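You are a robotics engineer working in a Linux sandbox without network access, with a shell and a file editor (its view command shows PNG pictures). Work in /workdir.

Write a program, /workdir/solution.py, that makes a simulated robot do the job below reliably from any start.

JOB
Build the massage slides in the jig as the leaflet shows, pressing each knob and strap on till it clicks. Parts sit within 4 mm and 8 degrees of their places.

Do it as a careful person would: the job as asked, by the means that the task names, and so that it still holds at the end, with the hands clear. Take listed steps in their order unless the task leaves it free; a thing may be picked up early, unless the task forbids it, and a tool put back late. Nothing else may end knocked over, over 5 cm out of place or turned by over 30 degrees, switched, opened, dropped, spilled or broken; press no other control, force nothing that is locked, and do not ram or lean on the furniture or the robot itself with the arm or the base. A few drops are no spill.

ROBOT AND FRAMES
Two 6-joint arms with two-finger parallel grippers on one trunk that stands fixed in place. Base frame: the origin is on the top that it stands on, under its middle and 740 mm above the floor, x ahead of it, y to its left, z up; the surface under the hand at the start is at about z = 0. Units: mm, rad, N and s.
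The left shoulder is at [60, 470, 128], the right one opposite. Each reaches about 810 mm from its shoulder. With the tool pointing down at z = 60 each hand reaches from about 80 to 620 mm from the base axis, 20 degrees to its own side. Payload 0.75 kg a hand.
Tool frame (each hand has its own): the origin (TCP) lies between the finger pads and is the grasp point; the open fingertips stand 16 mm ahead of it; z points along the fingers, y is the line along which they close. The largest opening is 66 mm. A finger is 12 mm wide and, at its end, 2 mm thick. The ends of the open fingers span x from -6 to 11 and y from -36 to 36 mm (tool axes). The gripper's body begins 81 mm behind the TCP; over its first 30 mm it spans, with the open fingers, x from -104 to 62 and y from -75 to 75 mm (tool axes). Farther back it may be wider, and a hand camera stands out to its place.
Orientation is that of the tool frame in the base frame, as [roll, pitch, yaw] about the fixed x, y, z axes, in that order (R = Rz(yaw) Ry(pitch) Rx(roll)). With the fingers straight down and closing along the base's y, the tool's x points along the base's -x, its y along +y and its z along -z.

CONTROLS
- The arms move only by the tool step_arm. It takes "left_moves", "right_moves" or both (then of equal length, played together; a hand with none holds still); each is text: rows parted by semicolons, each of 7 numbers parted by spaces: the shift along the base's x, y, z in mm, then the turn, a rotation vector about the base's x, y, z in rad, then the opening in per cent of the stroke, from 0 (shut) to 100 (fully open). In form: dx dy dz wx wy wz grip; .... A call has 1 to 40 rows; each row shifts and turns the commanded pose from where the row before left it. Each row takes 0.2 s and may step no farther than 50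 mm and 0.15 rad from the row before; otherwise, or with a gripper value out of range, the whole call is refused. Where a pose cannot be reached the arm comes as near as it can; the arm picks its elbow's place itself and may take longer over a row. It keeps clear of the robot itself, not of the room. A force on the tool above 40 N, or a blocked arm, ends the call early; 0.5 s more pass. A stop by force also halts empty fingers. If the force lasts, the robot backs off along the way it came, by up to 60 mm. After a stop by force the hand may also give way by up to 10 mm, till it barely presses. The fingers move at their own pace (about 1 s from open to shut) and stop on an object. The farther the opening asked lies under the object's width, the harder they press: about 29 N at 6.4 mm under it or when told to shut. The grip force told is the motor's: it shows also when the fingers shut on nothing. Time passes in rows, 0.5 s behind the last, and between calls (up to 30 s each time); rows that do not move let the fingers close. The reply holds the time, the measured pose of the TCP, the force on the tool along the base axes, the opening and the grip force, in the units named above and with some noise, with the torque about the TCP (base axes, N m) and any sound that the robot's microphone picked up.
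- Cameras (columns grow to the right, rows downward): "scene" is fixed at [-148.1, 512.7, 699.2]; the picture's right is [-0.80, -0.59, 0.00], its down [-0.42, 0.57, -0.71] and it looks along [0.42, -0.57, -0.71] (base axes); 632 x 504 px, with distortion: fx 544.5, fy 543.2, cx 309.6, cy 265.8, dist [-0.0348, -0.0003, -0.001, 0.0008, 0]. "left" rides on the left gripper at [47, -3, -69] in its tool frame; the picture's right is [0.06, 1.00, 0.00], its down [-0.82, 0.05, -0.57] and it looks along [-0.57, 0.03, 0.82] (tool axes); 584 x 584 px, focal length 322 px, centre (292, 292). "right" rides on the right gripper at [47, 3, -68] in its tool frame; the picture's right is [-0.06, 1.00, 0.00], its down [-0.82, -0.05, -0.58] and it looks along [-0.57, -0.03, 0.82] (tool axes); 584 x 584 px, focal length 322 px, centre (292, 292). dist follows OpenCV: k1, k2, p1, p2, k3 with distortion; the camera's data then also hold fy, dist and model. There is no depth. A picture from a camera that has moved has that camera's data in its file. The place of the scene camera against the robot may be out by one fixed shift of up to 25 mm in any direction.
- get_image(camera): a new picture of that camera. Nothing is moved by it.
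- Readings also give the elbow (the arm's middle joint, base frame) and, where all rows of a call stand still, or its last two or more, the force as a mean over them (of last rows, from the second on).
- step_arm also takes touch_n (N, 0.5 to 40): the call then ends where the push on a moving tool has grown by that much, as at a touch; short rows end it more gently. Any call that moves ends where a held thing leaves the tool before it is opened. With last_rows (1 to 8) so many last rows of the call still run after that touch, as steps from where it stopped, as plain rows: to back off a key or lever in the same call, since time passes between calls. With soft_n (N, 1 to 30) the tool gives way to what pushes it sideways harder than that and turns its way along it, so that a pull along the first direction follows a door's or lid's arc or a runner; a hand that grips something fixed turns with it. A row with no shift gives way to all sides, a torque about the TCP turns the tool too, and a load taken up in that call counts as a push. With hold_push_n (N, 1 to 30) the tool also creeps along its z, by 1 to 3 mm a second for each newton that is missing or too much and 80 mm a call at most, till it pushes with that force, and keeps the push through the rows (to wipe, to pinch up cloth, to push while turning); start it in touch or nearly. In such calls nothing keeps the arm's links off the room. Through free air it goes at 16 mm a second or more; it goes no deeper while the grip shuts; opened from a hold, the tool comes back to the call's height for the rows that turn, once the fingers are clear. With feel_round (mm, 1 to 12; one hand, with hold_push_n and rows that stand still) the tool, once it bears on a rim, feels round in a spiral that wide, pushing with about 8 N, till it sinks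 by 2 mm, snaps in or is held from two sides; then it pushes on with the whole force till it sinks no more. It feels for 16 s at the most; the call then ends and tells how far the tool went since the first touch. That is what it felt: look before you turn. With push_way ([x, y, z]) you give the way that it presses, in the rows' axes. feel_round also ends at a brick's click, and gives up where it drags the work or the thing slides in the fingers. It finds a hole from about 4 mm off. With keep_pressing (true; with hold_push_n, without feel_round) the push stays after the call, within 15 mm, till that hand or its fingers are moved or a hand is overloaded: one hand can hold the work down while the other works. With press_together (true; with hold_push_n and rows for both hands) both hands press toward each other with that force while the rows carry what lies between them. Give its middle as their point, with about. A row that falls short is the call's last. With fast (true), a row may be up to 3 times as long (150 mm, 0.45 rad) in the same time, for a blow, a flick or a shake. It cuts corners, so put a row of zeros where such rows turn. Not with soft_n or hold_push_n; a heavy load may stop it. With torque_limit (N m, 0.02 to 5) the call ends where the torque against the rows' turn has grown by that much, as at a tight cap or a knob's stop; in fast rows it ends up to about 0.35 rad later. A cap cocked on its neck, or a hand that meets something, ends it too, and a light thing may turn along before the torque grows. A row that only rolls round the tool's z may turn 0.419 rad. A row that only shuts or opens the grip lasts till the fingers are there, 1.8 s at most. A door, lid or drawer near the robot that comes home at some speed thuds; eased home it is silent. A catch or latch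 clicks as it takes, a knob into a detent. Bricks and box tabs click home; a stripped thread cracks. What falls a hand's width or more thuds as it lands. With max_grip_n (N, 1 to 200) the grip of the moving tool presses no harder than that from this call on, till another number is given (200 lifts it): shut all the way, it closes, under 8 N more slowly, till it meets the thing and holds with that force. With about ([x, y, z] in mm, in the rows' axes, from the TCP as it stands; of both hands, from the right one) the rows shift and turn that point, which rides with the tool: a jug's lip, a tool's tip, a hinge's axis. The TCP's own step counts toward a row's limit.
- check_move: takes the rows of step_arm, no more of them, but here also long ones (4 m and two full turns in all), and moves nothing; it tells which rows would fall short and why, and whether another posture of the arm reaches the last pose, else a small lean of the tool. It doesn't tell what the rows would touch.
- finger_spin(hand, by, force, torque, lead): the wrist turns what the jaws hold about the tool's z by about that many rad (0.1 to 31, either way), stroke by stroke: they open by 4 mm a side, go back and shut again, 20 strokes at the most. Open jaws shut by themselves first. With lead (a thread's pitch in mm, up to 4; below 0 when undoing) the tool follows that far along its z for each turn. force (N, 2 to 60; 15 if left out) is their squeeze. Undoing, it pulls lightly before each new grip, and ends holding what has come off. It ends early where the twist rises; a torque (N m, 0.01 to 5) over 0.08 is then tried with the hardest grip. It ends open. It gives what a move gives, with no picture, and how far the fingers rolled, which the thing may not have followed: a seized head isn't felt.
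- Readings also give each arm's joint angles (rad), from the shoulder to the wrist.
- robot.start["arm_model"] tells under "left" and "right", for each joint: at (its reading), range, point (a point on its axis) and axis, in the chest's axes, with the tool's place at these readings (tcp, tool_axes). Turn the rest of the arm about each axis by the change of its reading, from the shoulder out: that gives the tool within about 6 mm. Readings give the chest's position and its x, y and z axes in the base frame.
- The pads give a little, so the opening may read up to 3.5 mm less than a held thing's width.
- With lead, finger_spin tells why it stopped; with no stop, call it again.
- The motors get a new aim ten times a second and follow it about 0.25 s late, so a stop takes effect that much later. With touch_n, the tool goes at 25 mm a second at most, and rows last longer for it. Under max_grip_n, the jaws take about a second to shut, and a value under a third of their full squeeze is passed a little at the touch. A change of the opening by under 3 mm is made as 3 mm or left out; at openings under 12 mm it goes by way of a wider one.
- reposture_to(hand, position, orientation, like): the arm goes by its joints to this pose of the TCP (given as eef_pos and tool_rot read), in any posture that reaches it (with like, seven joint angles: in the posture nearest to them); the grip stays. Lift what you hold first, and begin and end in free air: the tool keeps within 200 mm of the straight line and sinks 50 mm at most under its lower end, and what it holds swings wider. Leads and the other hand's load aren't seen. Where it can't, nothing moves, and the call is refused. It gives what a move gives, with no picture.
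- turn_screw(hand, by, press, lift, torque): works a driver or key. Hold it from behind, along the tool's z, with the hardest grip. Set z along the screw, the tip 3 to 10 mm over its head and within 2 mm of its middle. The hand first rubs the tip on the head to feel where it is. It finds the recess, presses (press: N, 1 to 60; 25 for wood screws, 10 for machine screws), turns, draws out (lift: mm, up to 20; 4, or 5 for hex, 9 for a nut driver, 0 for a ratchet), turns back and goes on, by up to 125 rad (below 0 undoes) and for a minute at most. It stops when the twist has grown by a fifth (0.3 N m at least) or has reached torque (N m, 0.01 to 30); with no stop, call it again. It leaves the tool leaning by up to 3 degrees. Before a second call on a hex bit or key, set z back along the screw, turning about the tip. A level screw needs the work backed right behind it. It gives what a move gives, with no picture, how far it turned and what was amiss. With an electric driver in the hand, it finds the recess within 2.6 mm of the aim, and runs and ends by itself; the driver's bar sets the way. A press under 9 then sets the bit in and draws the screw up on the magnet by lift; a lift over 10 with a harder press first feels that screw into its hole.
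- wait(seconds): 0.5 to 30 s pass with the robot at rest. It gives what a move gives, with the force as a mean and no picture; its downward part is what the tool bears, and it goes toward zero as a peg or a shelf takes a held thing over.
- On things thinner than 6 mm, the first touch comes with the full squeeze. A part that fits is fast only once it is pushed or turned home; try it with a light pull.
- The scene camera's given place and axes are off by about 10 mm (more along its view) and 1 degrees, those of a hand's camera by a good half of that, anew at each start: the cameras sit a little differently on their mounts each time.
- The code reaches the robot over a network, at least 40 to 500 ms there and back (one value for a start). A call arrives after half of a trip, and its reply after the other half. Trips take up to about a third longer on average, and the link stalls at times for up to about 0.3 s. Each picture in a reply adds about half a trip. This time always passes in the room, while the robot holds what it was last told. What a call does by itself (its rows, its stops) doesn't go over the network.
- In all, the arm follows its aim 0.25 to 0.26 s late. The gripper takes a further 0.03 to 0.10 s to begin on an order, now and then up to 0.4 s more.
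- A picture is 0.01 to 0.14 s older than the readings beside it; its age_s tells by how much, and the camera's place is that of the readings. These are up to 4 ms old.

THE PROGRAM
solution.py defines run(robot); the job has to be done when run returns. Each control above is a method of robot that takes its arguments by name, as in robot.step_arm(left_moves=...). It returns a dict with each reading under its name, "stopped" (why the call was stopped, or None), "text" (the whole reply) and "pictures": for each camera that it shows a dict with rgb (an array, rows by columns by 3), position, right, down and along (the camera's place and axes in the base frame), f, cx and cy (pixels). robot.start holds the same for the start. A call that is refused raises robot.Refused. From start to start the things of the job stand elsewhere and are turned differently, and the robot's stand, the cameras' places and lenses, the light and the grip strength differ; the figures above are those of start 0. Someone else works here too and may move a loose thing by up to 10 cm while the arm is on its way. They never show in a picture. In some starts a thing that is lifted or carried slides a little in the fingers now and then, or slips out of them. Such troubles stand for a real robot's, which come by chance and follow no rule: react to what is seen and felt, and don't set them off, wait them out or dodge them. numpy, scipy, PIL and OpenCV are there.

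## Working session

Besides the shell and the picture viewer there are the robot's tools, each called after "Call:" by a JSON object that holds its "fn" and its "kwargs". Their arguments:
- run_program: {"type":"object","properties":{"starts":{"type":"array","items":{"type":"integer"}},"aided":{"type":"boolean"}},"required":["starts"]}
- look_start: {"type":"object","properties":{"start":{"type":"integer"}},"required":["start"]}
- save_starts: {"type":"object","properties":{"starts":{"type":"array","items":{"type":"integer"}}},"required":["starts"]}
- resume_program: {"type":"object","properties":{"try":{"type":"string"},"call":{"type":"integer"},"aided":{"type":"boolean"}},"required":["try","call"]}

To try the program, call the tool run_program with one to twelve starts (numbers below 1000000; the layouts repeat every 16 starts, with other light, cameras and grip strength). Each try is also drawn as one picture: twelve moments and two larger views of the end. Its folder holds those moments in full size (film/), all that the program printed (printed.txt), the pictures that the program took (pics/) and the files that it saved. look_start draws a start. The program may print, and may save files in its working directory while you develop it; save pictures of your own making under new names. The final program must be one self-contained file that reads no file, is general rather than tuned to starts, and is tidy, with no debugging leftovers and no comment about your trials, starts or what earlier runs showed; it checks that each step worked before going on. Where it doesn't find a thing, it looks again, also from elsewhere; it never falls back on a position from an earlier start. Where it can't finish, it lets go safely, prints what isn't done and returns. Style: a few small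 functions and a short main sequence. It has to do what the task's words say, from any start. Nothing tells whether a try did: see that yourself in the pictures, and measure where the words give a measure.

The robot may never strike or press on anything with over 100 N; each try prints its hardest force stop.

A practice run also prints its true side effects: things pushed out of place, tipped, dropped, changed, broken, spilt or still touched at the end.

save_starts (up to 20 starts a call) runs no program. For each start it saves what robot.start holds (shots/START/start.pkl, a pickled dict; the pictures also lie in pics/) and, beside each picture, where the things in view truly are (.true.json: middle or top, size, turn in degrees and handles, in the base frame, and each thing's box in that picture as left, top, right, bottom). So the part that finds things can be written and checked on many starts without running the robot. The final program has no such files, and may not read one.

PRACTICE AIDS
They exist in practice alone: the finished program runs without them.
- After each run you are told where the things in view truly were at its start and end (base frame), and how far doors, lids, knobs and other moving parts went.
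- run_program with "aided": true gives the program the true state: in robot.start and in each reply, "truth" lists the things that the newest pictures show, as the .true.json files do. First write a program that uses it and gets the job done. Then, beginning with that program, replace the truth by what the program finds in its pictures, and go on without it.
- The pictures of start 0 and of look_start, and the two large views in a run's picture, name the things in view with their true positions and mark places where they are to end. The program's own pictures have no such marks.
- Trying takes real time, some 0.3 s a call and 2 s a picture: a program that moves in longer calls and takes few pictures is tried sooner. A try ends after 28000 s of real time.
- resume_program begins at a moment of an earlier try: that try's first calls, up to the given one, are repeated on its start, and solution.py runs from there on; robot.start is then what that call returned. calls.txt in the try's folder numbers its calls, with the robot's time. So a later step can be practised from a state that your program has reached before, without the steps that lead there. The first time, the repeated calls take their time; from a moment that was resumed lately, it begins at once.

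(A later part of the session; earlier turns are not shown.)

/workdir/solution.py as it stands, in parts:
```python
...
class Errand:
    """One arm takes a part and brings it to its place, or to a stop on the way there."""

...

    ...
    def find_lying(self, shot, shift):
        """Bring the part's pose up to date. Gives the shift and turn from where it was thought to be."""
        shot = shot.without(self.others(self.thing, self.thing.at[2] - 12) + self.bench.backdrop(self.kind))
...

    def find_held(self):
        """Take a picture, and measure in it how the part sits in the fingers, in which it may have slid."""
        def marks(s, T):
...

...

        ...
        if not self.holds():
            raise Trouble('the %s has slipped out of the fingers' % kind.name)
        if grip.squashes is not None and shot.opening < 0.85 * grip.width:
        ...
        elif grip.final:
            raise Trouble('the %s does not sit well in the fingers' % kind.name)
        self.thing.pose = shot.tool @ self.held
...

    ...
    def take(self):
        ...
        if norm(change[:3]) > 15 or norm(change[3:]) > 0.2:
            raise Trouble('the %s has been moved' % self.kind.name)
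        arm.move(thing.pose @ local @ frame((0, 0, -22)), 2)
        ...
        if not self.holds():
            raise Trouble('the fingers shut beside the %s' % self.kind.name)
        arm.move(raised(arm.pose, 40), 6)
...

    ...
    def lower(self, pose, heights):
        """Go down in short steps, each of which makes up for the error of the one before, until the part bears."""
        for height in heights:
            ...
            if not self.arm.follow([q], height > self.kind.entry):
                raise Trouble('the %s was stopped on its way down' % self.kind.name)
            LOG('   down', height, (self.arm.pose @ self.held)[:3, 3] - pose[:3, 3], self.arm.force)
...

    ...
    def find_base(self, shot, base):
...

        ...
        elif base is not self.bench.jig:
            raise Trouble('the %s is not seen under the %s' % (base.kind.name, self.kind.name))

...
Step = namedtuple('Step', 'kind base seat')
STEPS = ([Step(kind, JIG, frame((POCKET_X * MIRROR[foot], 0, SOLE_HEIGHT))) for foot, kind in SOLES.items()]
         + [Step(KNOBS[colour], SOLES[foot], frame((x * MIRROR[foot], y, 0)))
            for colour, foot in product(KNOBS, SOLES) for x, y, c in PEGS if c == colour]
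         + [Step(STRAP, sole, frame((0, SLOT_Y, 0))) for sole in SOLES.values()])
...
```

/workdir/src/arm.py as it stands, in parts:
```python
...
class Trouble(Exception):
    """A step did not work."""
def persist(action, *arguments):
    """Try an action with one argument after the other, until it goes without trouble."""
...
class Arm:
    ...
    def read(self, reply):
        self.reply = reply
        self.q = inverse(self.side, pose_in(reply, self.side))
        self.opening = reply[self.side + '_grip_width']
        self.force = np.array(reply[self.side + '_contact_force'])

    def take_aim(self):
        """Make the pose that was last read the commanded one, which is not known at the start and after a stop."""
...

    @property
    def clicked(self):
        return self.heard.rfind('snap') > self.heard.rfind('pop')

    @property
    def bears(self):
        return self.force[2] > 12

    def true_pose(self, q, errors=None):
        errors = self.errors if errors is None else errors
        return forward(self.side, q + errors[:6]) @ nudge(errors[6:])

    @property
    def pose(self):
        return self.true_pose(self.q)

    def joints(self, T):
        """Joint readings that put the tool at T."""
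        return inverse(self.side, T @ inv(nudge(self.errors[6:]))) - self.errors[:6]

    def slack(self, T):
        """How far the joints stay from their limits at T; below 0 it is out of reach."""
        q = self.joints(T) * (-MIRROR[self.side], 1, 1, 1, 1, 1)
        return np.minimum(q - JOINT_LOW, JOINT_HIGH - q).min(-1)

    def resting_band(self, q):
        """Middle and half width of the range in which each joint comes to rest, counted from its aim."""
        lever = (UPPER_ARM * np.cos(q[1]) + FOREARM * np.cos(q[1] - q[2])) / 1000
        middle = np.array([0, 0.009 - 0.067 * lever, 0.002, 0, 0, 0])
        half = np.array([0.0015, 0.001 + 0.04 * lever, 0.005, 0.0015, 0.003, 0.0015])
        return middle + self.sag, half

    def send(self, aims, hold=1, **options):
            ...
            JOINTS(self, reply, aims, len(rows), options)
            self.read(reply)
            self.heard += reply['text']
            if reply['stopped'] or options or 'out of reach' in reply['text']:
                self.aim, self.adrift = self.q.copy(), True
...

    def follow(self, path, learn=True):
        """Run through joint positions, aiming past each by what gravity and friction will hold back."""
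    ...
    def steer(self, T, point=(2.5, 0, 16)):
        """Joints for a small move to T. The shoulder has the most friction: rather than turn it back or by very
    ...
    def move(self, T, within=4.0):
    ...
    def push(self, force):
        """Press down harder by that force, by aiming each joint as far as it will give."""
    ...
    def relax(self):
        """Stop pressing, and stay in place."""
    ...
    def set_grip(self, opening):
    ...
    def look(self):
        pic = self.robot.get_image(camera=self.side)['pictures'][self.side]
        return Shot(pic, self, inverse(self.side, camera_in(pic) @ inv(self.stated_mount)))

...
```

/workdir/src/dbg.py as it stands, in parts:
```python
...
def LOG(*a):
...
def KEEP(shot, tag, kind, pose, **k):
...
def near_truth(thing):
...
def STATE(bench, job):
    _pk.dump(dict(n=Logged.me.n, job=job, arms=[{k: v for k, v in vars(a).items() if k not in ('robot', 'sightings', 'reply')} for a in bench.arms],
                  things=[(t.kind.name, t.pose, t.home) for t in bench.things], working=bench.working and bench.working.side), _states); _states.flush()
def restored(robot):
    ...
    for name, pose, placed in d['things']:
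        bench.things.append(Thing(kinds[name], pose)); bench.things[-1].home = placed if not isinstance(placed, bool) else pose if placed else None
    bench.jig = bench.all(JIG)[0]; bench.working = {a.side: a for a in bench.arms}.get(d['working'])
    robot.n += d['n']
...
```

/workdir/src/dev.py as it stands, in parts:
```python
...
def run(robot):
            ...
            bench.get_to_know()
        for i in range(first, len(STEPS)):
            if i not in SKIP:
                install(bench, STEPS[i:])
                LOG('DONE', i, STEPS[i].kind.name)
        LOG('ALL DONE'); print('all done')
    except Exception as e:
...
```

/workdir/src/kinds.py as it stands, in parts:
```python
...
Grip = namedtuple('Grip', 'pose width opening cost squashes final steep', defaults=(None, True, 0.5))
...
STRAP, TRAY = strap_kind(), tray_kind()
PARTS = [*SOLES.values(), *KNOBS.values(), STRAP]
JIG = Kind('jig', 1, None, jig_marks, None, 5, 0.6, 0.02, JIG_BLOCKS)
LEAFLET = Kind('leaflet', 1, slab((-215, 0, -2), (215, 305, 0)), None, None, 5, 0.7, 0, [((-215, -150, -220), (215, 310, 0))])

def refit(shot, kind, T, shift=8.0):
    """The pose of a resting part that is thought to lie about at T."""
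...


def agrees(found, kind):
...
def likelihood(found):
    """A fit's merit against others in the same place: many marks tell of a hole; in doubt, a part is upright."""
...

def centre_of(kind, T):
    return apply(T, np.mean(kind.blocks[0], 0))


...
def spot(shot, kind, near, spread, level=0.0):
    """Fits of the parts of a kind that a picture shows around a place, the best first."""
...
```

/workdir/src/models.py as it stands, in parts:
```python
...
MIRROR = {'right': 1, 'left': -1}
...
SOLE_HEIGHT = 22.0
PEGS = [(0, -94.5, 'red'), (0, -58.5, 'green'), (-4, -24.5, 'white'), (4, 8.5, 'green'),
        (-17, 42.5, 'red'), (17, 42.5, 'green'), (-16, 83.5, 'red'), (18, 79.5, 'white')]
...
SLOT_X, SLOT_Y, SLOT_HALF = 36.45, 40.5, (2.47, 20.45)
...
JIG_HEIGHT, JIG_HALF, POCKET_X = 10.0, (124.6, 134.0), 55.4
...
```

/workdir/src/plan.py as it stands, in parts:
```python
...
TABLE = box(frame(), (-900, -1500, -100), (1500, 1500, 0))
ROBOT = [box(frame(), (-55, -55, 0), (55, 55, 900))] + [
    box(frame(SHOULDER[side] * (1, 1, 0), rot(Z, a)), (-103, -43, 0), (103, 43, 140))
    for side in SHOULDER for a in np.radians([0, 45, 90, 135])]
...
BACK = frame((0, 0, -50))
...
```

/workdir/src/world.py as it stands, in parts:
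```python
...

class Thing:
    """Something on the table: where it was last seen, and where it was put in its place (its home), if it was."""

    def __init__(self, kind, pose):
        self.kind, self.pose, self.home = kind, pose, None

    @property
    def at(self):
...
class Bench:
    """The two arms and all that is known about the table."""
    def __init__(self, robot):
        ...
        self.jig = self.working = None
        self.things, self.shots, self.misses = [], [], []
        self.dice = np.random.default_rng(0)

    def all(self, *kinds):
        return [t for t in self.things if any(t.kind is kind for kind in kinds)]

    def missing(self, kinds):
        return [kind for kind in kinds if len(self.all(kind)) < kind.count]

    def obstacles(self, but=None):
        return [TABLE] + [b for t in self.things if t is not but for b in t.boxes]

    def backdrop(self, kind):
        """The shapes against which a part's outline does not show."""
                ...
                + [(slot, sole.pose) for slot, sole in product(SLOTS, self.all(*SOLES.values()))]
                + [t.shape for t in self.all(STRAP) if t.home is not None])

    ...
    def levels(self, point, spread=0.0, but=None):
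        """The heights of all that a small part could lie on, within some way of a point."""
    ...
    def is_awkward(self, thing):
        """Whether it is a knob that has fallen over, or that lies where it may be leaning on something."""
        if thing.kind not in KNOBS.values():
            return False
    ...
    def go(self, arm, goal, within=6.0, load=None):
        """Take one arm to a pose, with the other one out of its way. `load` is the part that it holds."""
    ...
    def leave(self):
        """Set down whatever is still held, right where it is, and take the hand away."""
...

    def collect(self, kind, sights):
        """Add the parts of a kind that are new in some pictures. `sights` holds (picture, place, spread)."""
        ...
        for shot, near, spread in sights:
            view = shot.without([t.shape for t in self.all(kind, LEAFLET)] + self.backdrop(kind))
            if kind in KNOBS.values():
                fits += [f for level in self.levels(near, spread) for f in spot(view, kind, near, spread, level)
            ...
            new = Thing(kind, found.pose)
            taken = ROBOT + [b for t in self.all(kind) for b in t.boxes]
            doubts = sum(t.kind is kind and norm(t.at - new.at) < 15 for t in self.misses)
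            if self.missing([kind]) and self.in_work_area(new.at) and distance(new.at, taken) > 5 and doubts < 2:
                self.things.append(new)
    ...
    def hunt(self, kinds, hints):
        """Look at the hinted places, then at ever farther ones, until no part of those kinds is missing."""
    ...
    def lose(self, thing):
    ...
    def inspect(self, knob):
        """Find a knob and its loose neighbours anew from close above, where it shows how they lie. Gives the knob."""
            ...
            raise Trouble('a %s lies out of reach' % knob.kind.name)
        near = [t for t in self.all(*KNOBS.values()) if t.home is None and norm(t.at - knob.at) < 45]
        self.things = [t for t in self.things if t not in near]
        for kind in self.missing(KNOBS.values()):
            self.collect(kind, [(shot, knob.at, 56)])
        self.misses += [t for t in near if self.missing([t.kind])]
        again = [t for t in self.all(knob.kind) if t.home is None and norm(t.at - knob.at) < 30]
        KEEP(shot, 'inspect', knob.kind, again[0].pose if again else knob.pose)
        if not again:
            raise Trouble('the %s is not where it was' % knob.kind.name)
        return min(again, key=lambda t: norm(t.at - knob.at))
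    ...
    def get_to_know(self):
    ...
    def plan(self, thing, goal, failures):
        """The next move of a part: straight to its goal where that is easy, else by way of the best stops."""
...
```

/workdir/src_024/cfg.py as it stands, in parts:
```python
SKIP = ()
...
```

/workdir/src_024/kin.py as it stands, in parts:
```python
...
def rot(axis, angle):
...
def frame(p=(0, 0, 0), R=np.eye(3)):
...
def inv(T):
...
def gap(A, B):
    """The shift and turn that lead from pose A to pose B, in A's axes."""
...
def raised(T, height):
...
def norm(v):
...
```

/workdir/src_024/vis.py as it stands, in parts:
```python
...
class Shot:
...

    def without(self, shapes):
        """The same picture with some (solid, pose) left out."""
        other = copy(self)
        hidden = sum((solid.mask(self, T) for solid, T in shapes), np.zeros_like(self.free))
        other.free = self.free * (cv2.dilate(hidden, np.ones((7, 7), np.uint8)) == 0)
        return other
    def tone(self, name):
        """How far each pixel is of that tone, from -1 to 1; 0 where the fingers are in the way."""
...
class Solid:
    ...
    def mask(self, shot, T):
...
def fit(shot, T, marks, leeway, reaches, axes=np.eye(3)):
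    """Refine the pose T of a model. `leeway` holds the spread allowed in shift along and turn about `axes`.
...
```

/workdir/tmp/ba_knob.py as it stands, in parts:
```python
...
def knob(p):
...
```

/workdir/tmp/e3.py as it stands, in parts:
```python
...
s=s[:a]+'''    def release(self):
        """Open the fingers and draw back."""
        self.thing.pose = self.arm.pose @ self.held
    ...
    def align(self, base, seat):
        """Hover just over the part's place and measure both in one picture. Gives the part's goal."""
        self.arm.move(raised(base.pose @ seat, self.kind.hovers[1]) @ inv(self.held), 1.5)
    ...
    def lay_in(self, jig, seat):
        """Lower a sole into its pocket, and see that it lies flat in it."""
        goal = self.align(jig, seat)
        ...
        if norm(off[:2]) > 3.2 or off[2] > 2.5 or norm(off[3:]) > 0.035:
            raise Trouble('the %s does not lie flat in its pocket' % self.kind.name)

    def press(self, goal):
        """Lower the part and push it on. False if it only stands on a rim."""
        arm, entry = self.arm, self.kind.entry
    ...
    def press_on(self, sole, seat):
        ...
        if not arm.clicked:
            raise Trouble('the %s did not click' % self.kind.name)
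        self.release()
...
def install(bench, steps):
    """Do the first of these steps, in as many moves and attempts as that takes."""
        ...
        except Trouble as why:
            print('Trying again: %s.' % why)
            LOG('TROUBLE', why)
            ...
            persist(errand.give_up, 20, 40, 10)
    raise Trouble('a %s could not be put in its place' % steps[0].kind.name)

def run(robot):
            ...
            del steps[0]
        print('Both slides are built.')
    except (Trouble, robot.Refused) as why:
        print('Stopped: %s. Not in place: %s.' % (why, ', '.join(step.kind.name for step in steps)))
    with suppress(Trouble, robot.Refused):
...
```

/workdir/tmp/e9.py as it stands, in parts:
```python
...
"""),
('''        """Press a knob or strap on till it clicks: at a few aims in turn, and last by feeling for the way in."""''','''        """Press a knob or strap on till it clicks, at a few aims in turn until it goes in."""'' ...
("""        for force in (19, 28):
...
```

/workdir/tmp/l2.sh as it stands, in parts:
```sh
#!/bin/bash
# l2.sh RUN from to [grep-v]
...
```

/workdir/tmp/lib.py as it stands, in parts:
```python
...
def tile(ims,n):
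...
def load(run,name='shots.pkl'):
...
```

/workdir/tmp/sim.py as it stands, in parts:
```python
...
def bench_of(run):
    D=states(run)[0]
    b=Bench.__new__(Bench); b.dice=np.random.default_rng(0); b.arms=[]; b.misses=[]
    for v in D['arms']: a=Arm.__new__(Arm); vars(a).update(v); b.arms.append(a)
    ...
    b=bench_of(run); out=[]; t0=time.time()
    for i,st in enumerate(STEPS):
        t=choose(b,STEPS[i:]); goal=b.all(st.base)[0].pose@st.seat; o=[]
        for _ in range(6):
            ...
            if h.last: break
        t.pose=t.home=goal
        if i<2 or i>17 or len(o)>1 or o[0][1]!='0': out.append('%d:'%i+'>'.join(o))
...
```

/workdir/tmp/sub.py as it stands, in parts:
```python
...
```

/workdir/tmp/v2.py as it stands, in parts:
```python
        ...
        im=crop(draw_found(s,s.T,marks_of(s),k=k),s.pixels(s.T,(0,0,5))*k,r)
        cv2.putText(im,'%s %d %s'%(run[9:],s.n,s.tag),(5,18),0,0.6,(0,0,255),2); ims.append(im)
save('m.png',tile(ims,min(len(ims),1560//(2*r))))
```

```bash
cd /workdir; rm -rf src_025; cp -r src src_025; cd tmp; cat > e1.py <<'EOF'
from sub import sub
sub('vis',
('''    def without(self, shapes):
        """The same picture with some (solid, pose) left out."""
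        other = copy(self)
        hidden = sum((solid.mask(self, T) for solid, T in shapes), np.zeros_like(self.free))
''','''    def without(self, shapes, tones=()):
        """The same picture with some (solid, pose) and some tones left out."""
        other = copy(self)
        masks = [solid.mask(self, T) for solid, T in shapes] + [self.tone(name) > 0 for name in tones]
        hidden = sum(masks, np.zeros_like(self.free))
'''))
sub('arm',
('''        pic = self.robot.get_image(camera=self.side)['pictures'][self.side]
''','''        reply = self.robot.get_image(camera=self.side)
        self.heard += reply['text']
        pic = reply['pictures'][self.side]
'''),
('''        self.reply = reply
        self.q =''','''        self.reply = reply
        self.heard += reply['text']
        self.q ='''),
('''            self.read(reply)
            self.heard += reply['text']
''','''            self.read(reply)
'''))
sub('kinds',
('''def centre_of(kind, T):''','''def fit_held(view, kind, grip, held, leeway, reaches):
    """How well a part that sits about at `held` in the tool frame fits a picture, and where it sits by that."""
    def marks(shot, T):
        return [(pts * scale[:3], tangents * scale[:3], *look) for pts, tangents, *look in kind.marks(shot, T * scale)]

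    scale = np.ones(4)
    if grip.squashes is not None and view.opening < 0.85 * grip.width:
        scale[grip.squashes] = max(0.47, view.opening / grip.width)
    found = fit(view, view.tool @ held, marks, leeway, reaches, view.tool[:3, :3])
    inside = kind.solid.mask(view, found.pose * scale) * view.free > 0
    fill = ((view.tone('tan') > 0) == is_sole(kind))[inside].sum() / (inside.sum() + 1)
    enough = min(1, found.count / (22 if is_knob(kind) else 50))
    return found.share * min(1, fill / 0.9) ** 3 * enough, inv(view.tool) @ found.pose


def centre_of(kind, T):'''),
('''def refit(shot, kind, T, shift=8.0):''','''def is_knob(kind):
    return kind in KNOBS.values()


def is_sole(kind):
    return kind in SOLES.values()


def refit(shot, kind, T, shift=8.0):'''))
sub('world',
('''class Thing:
    """Something on the table: where it was last seen, and where it was put in its place (its home), if it was."""

    def __init__(self, kind, pose):
        self.kind, self.pose, self.home = kind, pose, None
''','''class Step:
    """A step of the leaflet: a part of some kind goes to a seat on a base, which is the jig or a sole."""

    def __init__(self, kind, base, seat):
        self.kind, self.base, self.seat = kind, base, frame(seat)
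        self.done, self.moves, self.failures = False, 0, 0


def leaflet_steps():
    return ([Step(kind, JIG, (POCKET_X * MIRROR[foot], 0, SOLE_HEIGHT)) for foot, kind in SOLES.items()]
            + [Step(KNOBS[colour], SOLES[foot], (x * MIRROR[foot], y, 0))
               for colour, foot in product(KNOBS, SOLES) for x, y, c in PEGS if c == colour]
            + [Step(STRAP, sole, (0, SLOT_Y, 0)) for sole in SOLES.values()])


class Thing:
    """Something on the table, and where it was last seen."""

    def __init__(self, kind, pose):
        self.kind, self.pose = kind, pose
'''),
('''        self.things, self.shots, self.misses = [], [], []
''','''        self.steps, self.things, self.shots, self.misses = leaflet_steps(), [], [], []
'''),
('''    def all(self, *kinds):
        return [t for t in self.things if any(t.kind is kind for kind in kinds)]

    def missing(self, kinds):
        return [kind for kind in kinds if len(self.all(kind)) < kind.count]

    def obstacles(self, but=None):
        return [TABLE] + [b for t in self.things if t is not but for b in t.boxes]
''','''    @property
    def to_do(self):
        return [step for step in self.steps if not step.done]

    def step_of(self, sole):
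        return next(step for step in self.steps if step.kind is sole.kind)

    def place_of(self, step):
        return self.all(step.base)[0].pose @ step.seat

    def all(self, *kinds):
        """The known things of some kinds, but for the knobs and straps that are fast on a sole."""
        return [t for t in self.things if t.kind in kinds]

    def riders(self, things):
        """The knobs and straps that are fast on any of these things."""
        return [Thing(step.kind, t.pose @ step.seat) for t, step in product(things, self.steps)
                if step.done and is_sole(step.base) and step.base is t.kind]

    def shapes(self, kinds, but=None, above=-np.inf):
        """The shapes of all things of some kinds, loose or fast, whose middle is above a height."""
        return [t.shape for t in self.things + self.riders(self.things) if t.kind in kinds and t is not but and t.at[2] > above]

    def missing(self, kinds, spare=0):
        fast = [step.kind for step in self.steps if step.done and is_sole(step.base)]
        return [kind for kind in kinds if len(self.all(kind)) + fast.count(kind) < kind.count + spare]

    def obstacles(self, but=None):
        things = [t for t in self.things if t is not but]
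        return [TABLE] + [b for t in things + self.riders(things) for b in t.boxes]
'''),
('''                + [t.shape for t in self.all(STRAP) if t.home is not None])''',
 '''                + [t.shape for t in self.riders(self.things) if t.kind is STRAP])'''),
('''        if thing.kind not in KNOBS.values():''','''        if not is_knob(thing.kind):'''),
('''    def collect(self, kind, sights):''','''    def collect(self, kind, sights, spare=0):'''),
('''            view = shot.without([t.shape for t in self.all(kind, LEAFLET)] + self.backdrop(kind))
            if kind in KNOBS.values():''','''            view = shot.without(self.shapes([kind, LEAFLET]) + self.backdrop(kind), ['red', 'green'] * is_sole(kind))
            if is_knob(kind):'''),
('''            taken = ROBOT + [b for t in self.all(kind) for b in t.boxes]
''','''            taken = ROBOT + [b for t in self.things + self.riders(self.things) if t.kind is kind for b in t.boxes]
'''),
('''if self.missing([kind]) and self.in_work_area''','''if self.missing([kind], spare) and self.in_work_area'''),
('''        near = [t for t in self.all(*KNOBS.values()) if t.home is None and norm(t.at - knob.at) < 45]
        self.things = [t for t in self.things if t not in near]
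        for kind in self.missing(KNOBS.values()):
            self.collect(kind, [(shot, knob.at, 56)])
''','''        near = [t for t in self.all(*KNOBS.values()) if norm(t.at - knob.at) < 45]
        self.things = [t for t in self.things if t not in near]
        for kind in KNOBS.values():
            self.collect(kind, [(shot, knob.at, 56)], spare=1)
'''),
('''        again = [t for t in self.all(knob.kind) if t.home is None and norm(t.at - knob.at) < 30]''',
 '''        again = [t for t in self.all(knob.kind) if norm(t.at - knob.at) < 30]'''),
)
EOF
python3 e1.py; cat > ../src/work.py <<'EOF'


# ---------------------------------------------------------------- handling a part

PADS = frame((2.5, 0, 11))
SHIFTS = [frame(p) for p in ((0, 0, 0), (5, 0, 0), (-5, 0, 0), (0, 0, 5))]
PIVOTS = [PADS @ frame(R=rot(Y, a)) @ inv(PADS) for a in np.arange(-7, 8) * 0.07]
AIMS = [(0.5, 0), (1.3, 0), (0.5, 1), (0.5, -1), (-0.3, 0)]     # toward the shoulder (a push drags the hand out), and aside


class Errand:
    """One arm takes a part and brings it to its place, or to a stop on the way there."""

    def __init__(self, bench, step, thing):
        self.bench, self.step, self.thing, self.kind = bench, step, thing, thing.kind
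        self.hop = bench.plan(thing, bench.place_of(step), step.failures)
        self.arm, self.base, self.origin = self.hop.arm, bench.all(step.base)[0], thing.pose
        self.held, self.measured = None, False      # the part's pose in the tool frame, and whether a picture gave it

    def run(self):
        shot = self.approach()
        if is_sole(self.kind) and self.lies_in_pocket(shot):
            self.step.done = True
            return
        self.take()
        if not self.hop.last:
            self.set_down(self.hop.target)
        elif is_sole(self.kind):
            self.lay_in(self.bring_over())
        else:
            self.press_on(self.bring_over())

    def find_lying(self, shot, shift):
        """Bring the part's pose up to date. Gives the shift and turn from where it was thought to be."""
        bench, thing, kind = self.bench, self.thing, self.kind
        if is_knob(kind) and not thing.upright:
            return np.zeros(6)
        shot = shot.without(bench.shapes(PARTS, thing, thing.at[2] - 12) + bench.backdrop(kind))
        found = refit(shot, kind, thing.pose, shift)
        if is_knob(kind) or not agrees(found, kind):
            for other in spot(shot, kind, thing.at, 15, max(bench.levels(thing.at, 0, thing)))[:1]:
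                found = other if likelihood(other) > likelihood(found) + 0.1 else found
        LOG('  lying', self.kind.name, found.share, found.count, gap(self.thing.pose, found.pose), 'truth', near_truth(Thing(self.kind, found.pose)))
        KEEP(shot, 'lying', self.kind, found.pose)
        if found.share < min(0.65, kind.least) or found.count < 25:
            bench.lose(thing)
            raise Trouble('the %s is not where it was' % kind.name)
        change, thing.pose = gap(thing.pose, found.pose), found.pose
        return change

    def find_held(self):
        """Take a picture, and measure in it how the part sits in the fingers, in which it may have slid."""
        shot, kind, grip = self.arm.look(), self.kind, self.hop.grip
        if not self.holds():
            raise Trouble('the %s has slipped out of the fingers' % kind.name)
        self.thing.pose = shot.tool @ self.held
        if is_knob(kind) and not grip.final:
            return shot
        view = shot.without(self.bench.backdrop(kind) + [t.shape for t in self.bench.riders([self.thing])])
        leeway, pivots = ((3, 1.5, 2.5, 1e-4, 1e-4, 1e-4), [frame()]) if is_knob(kind) else ((3, 3, 2.5, 0.08, 0.08, 0.08), PIVOTS)
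        if self.measured and is_knob(kind):
            merit, held = fit_held(view, kind, grip, self.held, np.multiply(leeway, (1, 1, 0.01, 1, 1, 1)), (4, 3, 2))
        else:
            merit, held = fit_held(view, kind, grip, self.held, leeway, (16, 12, 8, 6, 5, 4, 3, 2, 2)[2 * self.measured:])
        if merit < 0.68 or not grip.final:
            other = max((fit_held(view, kind, grip, shift @ pivot @ self.held, leeway, (20, 16, 12, 8, 5, 3, 2))
                         for shift, pivot in product(SHIFTS, pivots)), key=lambda f: f[0])
            LOG('  slid?', merit, other[0])
            merit, held = other if other[0] > merit + 0.1 else (merit, held)
        LOG('  held', merit, gap(self.held, held), held[:3, 3], 'open', self.arm.opening)
        KEEP(view, 'held', kind, shot.tool @ held, squash=(grip.squashes, grip.width))
        if merit > (0.55 if grip.final else 0.8):
            self.held, self.measured, self.thing.pose = held, True, shot.tool @ held
        elif grip.final:
            raise Trouble('the %s does not sit well in the fingers' % kind.name)
        return shot

    def find_base(self, shot):
        """Bring the pose of the jig or of a sole in it up to date. A sole that is not seen has to be laid in anew."""
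        def near(T):
            return fit(shot, T, base.kind.marks, [3] * 3 + [0.015] * 3, (12, 8, 5, 3, 2))

        bench, base = self.bench, self.base
        shot = shot.without(bench.shapes(PARTS, base, base.at[2]))
        found = near(base.pose)
        if found.share < 0.85 and is_sole(base.kind):
            starts = [frame((x, y, 0)) @ base.pose for x, y in product((-4, 0, 4), repeat=2)]
            found = max([found, *map(near, starts)], key=lambda f: f.share * f.count)
        LOG('  base', found.share, found.count, gap(base.pose, found.pose))
        KEEP(shot, 'base', base.kind, found.pose)
        if agrees(found, base.kind):
            base.pose = found.pose
        elif is_sole(base.kind):
            bench.step_of(base).done = False
            raise Trouble('the %s is not seen under the %s' % (base.kind.name, self.kind.name))

    def lies_in_pocket(self, shot):
        jig = fit(shot.without(self.bench.shapes(PARTS)), self.base.pose, jig_marks, [3] * 3 + [0.015] * 3, (8, 5, 3, 2))
        off = gap(jig.pose @ self.step.seat, self.thing.pose)
        LOG('  seated', jig.share, jig.count, off)
        return norm(off[:2]) < 4.5 and off[2] < 2.5 and norm(off[3:]) < 0.035

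    def holds(self):
        return self.arm.grip == 0 and self.arm.opening > 0.3 * self.hop.grip.width

    def approach(self):
        """Bring the open hand near the part, and see that it is still there. Gives the picture."""
        self.arm.grip, self.arm.heard = self.hop.grip.opening, ''
        self.bench.go(self.arm, self.thing.pose @ self.hop.local @ BACK, 3)
        shot = self.arm.look()
        change = self.find_lying(shot, 8)
        if norm(change[:3]) > 15 or norm(change[3:]) > 0.2:
            raise Trouble('the %s has been moved' % self.kind.name)
        return shot

    def take(self):
        arm, self.origin = self.arm, self.thing.pose
        arm.move(self.origin @ self.hop.local @ frame((0, 0, -22)), 2)
        arm.move(self.origin @ self.hop.local, 1.2)
        self.held = inv(arm.pose) @ self.origin
        arm.set_grip(0)
        LOG('  gripped', arm.opening, arm.force, gap(self.origin @ self.hop.local, arm.pose))
        if not self.holds():
            raise Trouble('the fingers shut beside the %s' % self.kind.name)
        arm.move(raised(arm.pose, 40), 6)
        self.find_held()

    def carry_over(self, pose, height):
        self.thing.pose = self.arm.pose @ self.held
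        self.bench.go(self.arm, raised(pose, height) @ inv(self.held), 2.5, self.thing)

    def height_over(self, pose):
        return (self.arm.pose @ self.held)[2, 3] - pose[2, 3]

    def lower(self, pose, heights):
        """Go down in short steps, each of which makes up for the error of the one before, until the part bears."""
        for height in heights:
            q = self.arm.steer(raised(pose, height) @ inv(self.held), self.held[:3, 3])
            if not self.arm.follow([q], height > self.kind.entry):
                raise Trouble('the %s was stopped on its way down' % self.kind.name)
            LOG('   down', height, (self.arm.pose @ self.held)[:3, 3] - pose[:3, 3], self.arm.force)
            if self.height_over(pose) > height + 3 and self.arm.force[2] > 7:
                return

    def release(self):
        """Open the fingers and draw back."""
        self.thing.pose = self.arm.pose @ self.held
        self.arm.relax()
        self.arm.set_grip(self.hop.grip.opening)
        with suppress(Trouble):
            self.arm.move(self.arm.pose @ BACK, 8)

    def set_down(self, pose):
        self.carry_over(pose, 35)
        self.find_held()
        self.lower(pose, (20, 14, 10, 6, 3, 0, -3))
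        self.release()
        self.find_lying(self.arm.look(), 8)

    def bring_over(self):
        """Carry the part to above its place. Gives its seat on the base, turned the way in which it is held."""
        form = inv(self.bench.place_of(self.step)) @ self.hop.target
        seat = self.step.seat @ min(self.kind.symmetries, key=lambda S: norm(gap(form, S)[3:]))
        self.carry_over(self.base.pose @ seat, self.kind.hovers[0])
        self.find_base(self.find_held())
        return seat

    def align(self, seat):
        """Hover just over the part's place and measure both in one picture. Gives the part's goal."""
        self.arm.move(raised(self.base.pose @ seat, self.kind.hovers[1]) @ inv(self.held), 1.5)
        self.find_base(self.find_held())
        return self.base.pose @ seat

    def lay_in(self, seat):
        """Lower a sole into its pocket, and see that it lies flat in it."""
        goal = self.align(seat)
        self.lower(goal, (10, 7.5, 4, 0, -3))
        self.release()
        shot, self.thing.pose = self.arm.look(), goal
        self.find_lying(shot, 4)
        if not self.lies_in_pocket(shot):
            raise Trouble('the %s does not lie flat in its pocket' % self.kind.name)
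        self.step.done = True

    def press(self, goal):
        """Lower the part and push it on. False if it only stands on a rim."""
        arm, entry = self.arm, self.kind.entry
        self.lower(goal, (entry + 2.5, entry + 0.5, *np.arange(entry - 2, -1.5, -2.5)))
        for _ in range(10):
            entered = arm.clicked or self.height_over(goal) < entry - 2.5
            if arm.clicked or arm.force[2] > (27 if entered else 10):
                break
            if not arm.push(6):
                raise Trouble('the push on the %s was stopped' % self.kind.name)
            LOG('   push', (arm.pose @ self.held)[:3, 3] - goal[:3, 3], arm.force)
        return entered

    def press_on(self, seat):
        """Press a knob or strap on till it clicks, at a few aims in turn until it goes in."""
        for inward, aside in AIMS:
            goal = self.align(seat)
            if self.press(frame(rot(Z, self.arm.q[0]) @ (-inward, aside, 0)) @ goal):
                break
            LOG('   rim', inward, aside)
        if not self.arm.clicked:
            raise Trouble('the %s did not click' % self.kind.name)
        self.let_go()

    def let_go(self):
        """A part that has clicked on and stays on when the fingers open is done with; any other must be found anew."""
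        self.release()
        if self.arm.clicked:
            self.step.done = True
            self.bench.things.remove(self.thing)
        else:
            self.bench.lose(self.thing)

    def give_up(self, rise):
        """After trouble: lay a part that is still held, and not yet fast, back where it came from."""
        if self.arm.grip == 0:
            self.arm.set_grip(0)
            if self.arm.clicked or not self.holds():
                return self.let_go()
            if self.arm.adrift:
                self.arm.take_aim()
            self.arm.move(raised(self.arm.pose, rise), 8)
            self.carry_over(self.origin, 35)
            self.lower(self.origin, (20, 15, 10, 6, 3, 0))
            self.release()


# ---------------------------------------------------------------- the job

MOST_MOVES = 30


def choose(bench, kind):
    """The loose part of a kind to move next: one that may be in the way, else the one that makes all the ways short."""
    bench.hunt([kind], np.array([bench.jig.at] + [t.at for t in bench.misses if t.kind is kind])[-1:] * (1, 1, 0))
    loose = bench.all(kind)
    for thing in filter(bench.is_awkward, loose):
        return thing
    goals = [bench.place_of(step)[:3, 3] for step in bench.to_do if step.kind is kind]
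    return loose[optimize.linear_sum_assignment([[norm(t.at - goal) ** 2 for t in loose] for goal in goals])[1][0]]


def work_on(bench, step):
    """Make one move toward the end of a step."""
    step.moves += 1
    if step.moves > MOST_MOVES:
        raise Trouble('a %s could not be put in its place' % step.kind.name)
    thing, errand = choose(bench, step.kind), None
    STATE(bench, bench.steps.index(step))
    try:
        if bench.is_awkward(thing) or is_knob(thing.kind) and step.failures:
            thing = bench.inspect(thing)
        errand = Errand(bench, step, thing)
        errand.run()
    except Trouble as why:
        print('Trying again: %s.' % why)
        LOG('TROUBLE', why)
        step.failures += 1
        if errand:
            persist(errand.give_up, 20, 40, 10)


def run(robot):
    bench = Bench(robot)
    try:
        bench.get_to_know()
        while bench.to_do:
            work_on(bench, bench.to_do[0])
        print('Both slides are built.')
    except (Trouble, robot.Refused) as why:
        print('Stopped: %s. Not in place: %s.' % (why, ', '.join(step.kind.name for step in bench.to_do)))
    with suppress(Trouble, robot.Refused):
        bench.leave()
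EOF
python3 - <<'EOF'
from sub import sub
sub('dbg',
("things=[(t.kind.name, t.pose, t.home) for t in bench.things],","things=[(t.kind.name, t.pose, None) for t in bench.things], steps=[(s.done, s.moves, s.failures) for s in bench.steps],"),
("""        bench.things.append(Thing(kinds[name], pose)); bench.things[-1].home = placed if not isinstance(placed, bool) else pose if placed else None
""","""        if placed is None or 'sole' in name: bench.things.append(Thing(kinds[name], pose))
    for i, s in enumerate(bench.steps):
        s.done, s.moves, s.failures = d['steps'][i] if 'steps' in d else (i < d['job'], 0, 0)
"""))
sub('dev',("""        for i in range(first, len(STEPS)):
            if i not in SKIP:
                install(bench, STEPS[i:])
                LOG('DONE', i, STEPS[i].kind.name)
""","""        while bench.to_do:
            step = bench.to_do[0]
            work_on(bench, step)
            if step.done: LOG('DONE', bench.steps.index(step), step.kind.name)
"""))
s=open('sim.py').read()
s=s.replace("b.arms=[]; b.misses=[]","b.arms=[]; b.misses=[]; b.steps=leaflet_steps()").replace("enumerate(STEPS)","enumerate(b.steps)").replace("choose(b,STEPS[i:])","choose(b,st.kind)").replace("t.pose=t.home=goal","t.pose=goal; st.done=True; st.base is JIG or b.things.remove(t)")
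open('sim.py','w').write(s)
EOF
python3 sim.py 020_start13 020_start28 020_start17; grep -n "text" ../src/arm.py; python3 - <<'EOF'
import pickle
d=pickle.load(open('/workdir/shots/16/start.pkl','rb')); print(d.keys()); print(d.get('text'))
EOF
```

```text
020_start13 yj -198 0:r0 1:l3@110,201,22>r1 18:r46@230,-598,13>r0 19:l51@110,-118,13>r0 10s
020_start28 yj -201 0:r9@230,-721,22>r0 1:l3@150,118,22>r0 7:l0@150,-1,0>r0 13:r1 14:r1 17:r1 18:r39@481,-700,25>r46@110,-681,13>r0 19:l46@150,78,13>r0 17s
020_start17 yj -52 0:r0 1:l0 7:l1 18:r46@270,-532,13>r0 19:l9@328,387,25>l52@470,227,13>l0 14s
63:        self.heard += reply['text']
124:            text = '; '.join(' '.join('%.6f' % v for v in row) for row in rows[i:i + 40])
125:            reply = self.robot.step_arm(**{self.side + '_moves': text}, **options)
128:            if reply['stopped'] or options or 'out of reach' in reply['text']:
209:        self.heard += reply['text']
dict_keys(['stopped', 'text', 'clock', 'left_eef_pos', 'left_tool_rot', 'left_contact_force', 'left_moment', 'left_grip_width', 'left_gripper_force', 'left_joint angles', 'left_elbow', 'right_eef_pos', 'right_tool_rot', 'right_contact_force', 'right_moment', 'right_grip_width', 'right_gripper_force', 'right_joint angles', 'right_elbow', 'chest position', 'chest axes', 'pictures', 'arm_model'])
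clock: 0.0
left_eef_pos: [327.3, 134.9, 237.1]
left_tool_rot: [3.133, -0.009, -3.142]
left_contact_force: [-1.2, 0.2, -0.4]
left_moment: [0.02, -0.01, -0.01]
left_grip_width: 66.0
left_gripper_force: 0.2
left_joint angles: [0.897, 0.255, 0.0, 1.204, 0.002, 1.696, 0.895]
left_elbow: [143.0, 366.0, 403.0]
right_eef_pos: [317.5, -157.0, 251.8]
right_tool_rot: [-3.135, -0.007, -3.14]
right_contact_force: [0.4, -0.8, -0.3]
right_moment: [-0.03, 0.01, -0.03]
right_grip_width: 66.0
right_gripper_force: 0.0
right_joint angles: [0.881, 0.171, 0.0, 1.272, 0.002, 1.709, 0.88]
right_elbow: [129.9, -385.1, 413.1]
chest position: [0.2, 0.1, 128.2]
chest axes: [[1.0, -0.0002, 0.0], [0.0002, 1.0, 0.0], [0.0, 0.0, 1.0]]
```

```bash
cd /workdir/tmp; cat > t21.py <<'EOF'
from lib import *
import re
# replay of strap / sole in-hand fits with the new settings, chained as in an errand
for r in sorted(glob.glob('../runs/02%s_*'%sys.argv[1])):
    run=r.split('/')[-1]
    S=kept(run,lambda d:d['tag'] in('held','lying') and 'knob' not in d['kind'])
    held=None; out=[]
    for s in S:
        if s.tag=='lying': held=None; continue
        sq=s.d['squash']
        if sq[0] is None: continue
        grip=Grip(None,sq[1],0,0,sq[0]); old=inv(s.tool)@s.T; v=s.masked
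        m0,_=fit_held(v,s.kind,grip,old,(.01,)*3+(1e-4,)*3,(2,))
        first=held is None
        m,held=fit_held(v,s.kind,grip,old if first else held,(3,3,2.5,.08,.08,.08),(16,12,8,6,5,4,3,2,2)[2*(not first):])
        g=gap(old,held)
        if m<m0-0.03 or m<0.7 or (s.kind is not STRAP and (norm(g[:3])>1.5 or norm(g[3:])>.02)): out.append('%d%s%s %.2f>%.2f %s %s'%(s.n,s.kind.name[0],'F' if first else '',m0,m,g[:3].round(1),np.degrees(g[3:]).round(1)))
    print(run,len(S),' | '.join(out),flush=True)
EOF
(python3 t21.py 3 > o1.txt &  python3 t21.py 5 > o2.txt; wait); cat o1.txt o2.txt | sed 's/  */ /g' | cut -c1-600
```

```text
023_start32 35 122l 0.78>1.00 [ 0.6 -0.4 -3.3] [-2.4 -3.6 -0.5] | 125l 0.84>1.00 [ 0.6 -0.4 -3.4] [-2. -3.7 -0.5]
023_start34 32 
023_start35 30 714s 0.83>0.71 [ 4.1 -1.7 1. ] [ -2.2 -14.7 -2.7] | 722s 1.00>0.72 [ 1.5 -2.8 -3.2] [-4.3 2.6 -3.7]
023_start37 30 
023_start38 14 
023_start39 31 739s 0.99>0.91 [ 0.1 -0.3 0.4] [-0.2 0.7 0.3]
023_start41 26 
023_start42 26 
023_start44 16 
023_start45 38 
023_start46 38 
023_start47 35 736s 0.96>0.93 [-0.3 -0.7 0.6] [-0.9 0.2 0.2]
025_start64 41 1030s 0.94>0.60 [-0.1 0.3 4.3] [1.9 2.1 0. ] | 1032s 0.97>0.53 [-0.3 0.6 5.2] [2.4 3.6 0.4] | 1161s 0.93>0.74 [ 0. -0.3 2.8] [-1.3 0.6 -0.1]
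025_start65 100 755sF 0.94>0.90 [-0. -0.1 0.5] [-0.1 1. -0. ] | 853s 1.00>0.96 [-0.5 0. 0.1] [0. 1.2 0. ] | 1116s 0.97>0.91 [ 0. 0.1 -0. ] [ 0.1 -0.3 0.2]
025_start66 22 92r 0.85>0.36 [-0.4 0.4 5.1] [ 5.9 -2.2 0.5] | 95r 0.87>0.41 [-0.6 0.6 5.4] [ 6.9 -4.7 0.5]
025_start67 36 
025_start69 34 
025_start70 36 
025_start71 37 
025_start73 28 
025_start75 13 
025_start76 33 
025_start77 37 
025_start78 72 1006s 0.70>0.62 [-1. 2.6 -1.4] [ 0.7 -5.9 3.2] | 1009s 0.79>0.61 [-1.6 3.2 -2. ] [ 3.2 -7.3 3.2] | 1016s 0.76>0.64 [ 0.7 2.8 -1.5] [ 3.4 -13.8 1.8] | 1022s 0.69>0.47 [ 1.5 0.6 -0.4] [ 0.9 -13.4 -0.4] | 1127s 0.90>0.81 [-0.3 -0.1 0.4] [-0.2 2.2 0.3]
```

```bash
cd /workdir/tmp; cat > t22.py <<'EOF'
from lib import *
ims=[]
for run,ns in (('023_start35',(714,722)),('025_start64',(1030,1161)),('025_start66',(92,)),('025_start78',(1009,))):
    S=kept(run,lambda d:d['tag'] in('held','lying') and 'knob' not in d['kind'] and min(ns)-30<d['n']<=max(ns))
    held=None
    for s in S:
        if s.tag=='lying': held=None; continue
        sq=s.d['squash']
        if sq[0] is None: continue
        grip=Grip(None,sq[1],0,0,sq[0]); old=inv(s.tool)@s.T; v=s.masked
        first=held is None; prev=held
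        m,held=fit_held(v,s.kind,grip,old if first else held,(3,3,2.5,.08,.08,.08),(16,12,8,6,5,4,3,2,2)[2*(not first):])
        if s.n in ns:
            print(run,s.n,'open',s.d['opening'],'prev->old',gap(prev,old),'m',m)
            for T,t in ((s.T,'old'),(s.tool@held,'new')):
                im=cv2.resize(draw_found(s,T,marks_of(s))[40:460,80:500],(390,390)); cv2.putText(im,'%s %d %s'%(run[9:],s.n,t),(5,18),0,0.6,(0,0,255),2); ims.append(im)
save('m.png',tile(ims,4))
EOF
python3 t22.py; ./l2.sh 023_start35 700 730 "base\|inf inf"; ./l2.sh 025_start64 1024 1034 "base\|inf inf"
```

```text
023_start35 714 open 44.5 prev->old [-3.56 -0.07 -1.33  0.    0.28  0.  ] m 0.7096774193548387
023_start35 722 open 50.7 prev->old [-3.02  1.81  2.44  0.05 -0.02  0.04] m 0.7207207207207207
025_start64 1030 open 50.7 prev->old [-0.48  0.02 -5.42  0.   -0.   -0.  ] m 0.6041666666666666
025_start64 1161 open 50.7 prev->old [-0.32 -0.29 -5.13 -0.   -0.   -0.01] m 0.7422680412371134
025_start66 92 open 44.8 prev->old [ 0.15  1.25 -5.56 -0.12  0.01 -0.  ] m 0.36363636363636365
025_start78 1009 open 49.7 prev->old [ 0.73 -2.62  2.82 -0.03  0.1  -0.05] m 0.6091954022988506
[702] found strap [ 111.69 -261 36.15] 0.96 158 truth (([ 7.31, -1 , -1.15]), 0)
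[702] plan strap 0 cost 0.27 0.15 grip ((1), (0)) to 1 [354.78 -47.98 30.31] -91.01
[704] lying strap 1.0 142 [ 1 0.84 -0.33 0 -0.01 0 ] truth (([ 6.49, -1.85, -0.83]), 0)
[709] gripped 23.0 [-1 -4.3 -0.1] [ 0.03 0.95 0.78 0 0 0 ]
[711] held 1.0 [-0.21 0.16 -0.59 0 0 0 ] [ 2.91 -0.13 60.19] open 23.0
[714] slid? 0.4 0.85
[714] held 0.85 [-3.6 -0.08 -1.35 0 0.28 0 ] [ 6.51 -0.21 61.52] open 44.5
[722] slid? 0.4 1.0
[722] held 1.0 [ 0.69 0.36 2.53 0 -0.28 0 ] [ 5.13 0.16 59.29] open 50.7
[723] down 15.5 [-0.94 -0.94 10.84] [-5 -7.5 -2.5]
[724] down 13.5 [-0.83 -1.02 11.04] [-6.7 -7.4 -2.9]
[725] down 11.0 [ 0.3 -0.28 10.99] [-3.2 -2.9 0.3]
[726] down 8.5 [-0.24 -0.12 5.17] [2.9 3.8 2.6]
[727] down 6.0 [-0.24 -0.22 5.48] [-5.3 -7.5 -1.8]
[728] down 3.5 [-0.1 -0.25 2.86] [1.7 2.7 7.5]
[729] down 1.0 [-0.01 -0.19 2.74] [ 1.5 4.1 11.3]
[730] push [ 0.13 -1.94 1.37] [ 1 2.6 13.6]
[1024] gripped 22.9 [-4.8 2.7 -0.2] [ 0.87 1.03 0.17 0 0 0 ]
[1026] held 1.0 [ 0.34 -0.18 -1.31 0 0 0 ] [ 2.24 -0.03 60.85] open 22.9
[1030] slid? 0.37 0.94
[1030] held 0.94 [-0.47 0 -5.42 0 -0.01 0 ] [ 2.71 -0.04 66.27] open 50.7
[1032] held 0.96 [ 0.04 -0.03 0 0 0 0 ] [ 2.66 -0.07 66.27] open 50.7
[1033] down 15.5 [-1.32 0.71 15.46] [1.5 1.8 2.9]
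[1034] down 13.5 [-0.44 -0.25 13.24] [0.7 1.9 3.2]
```

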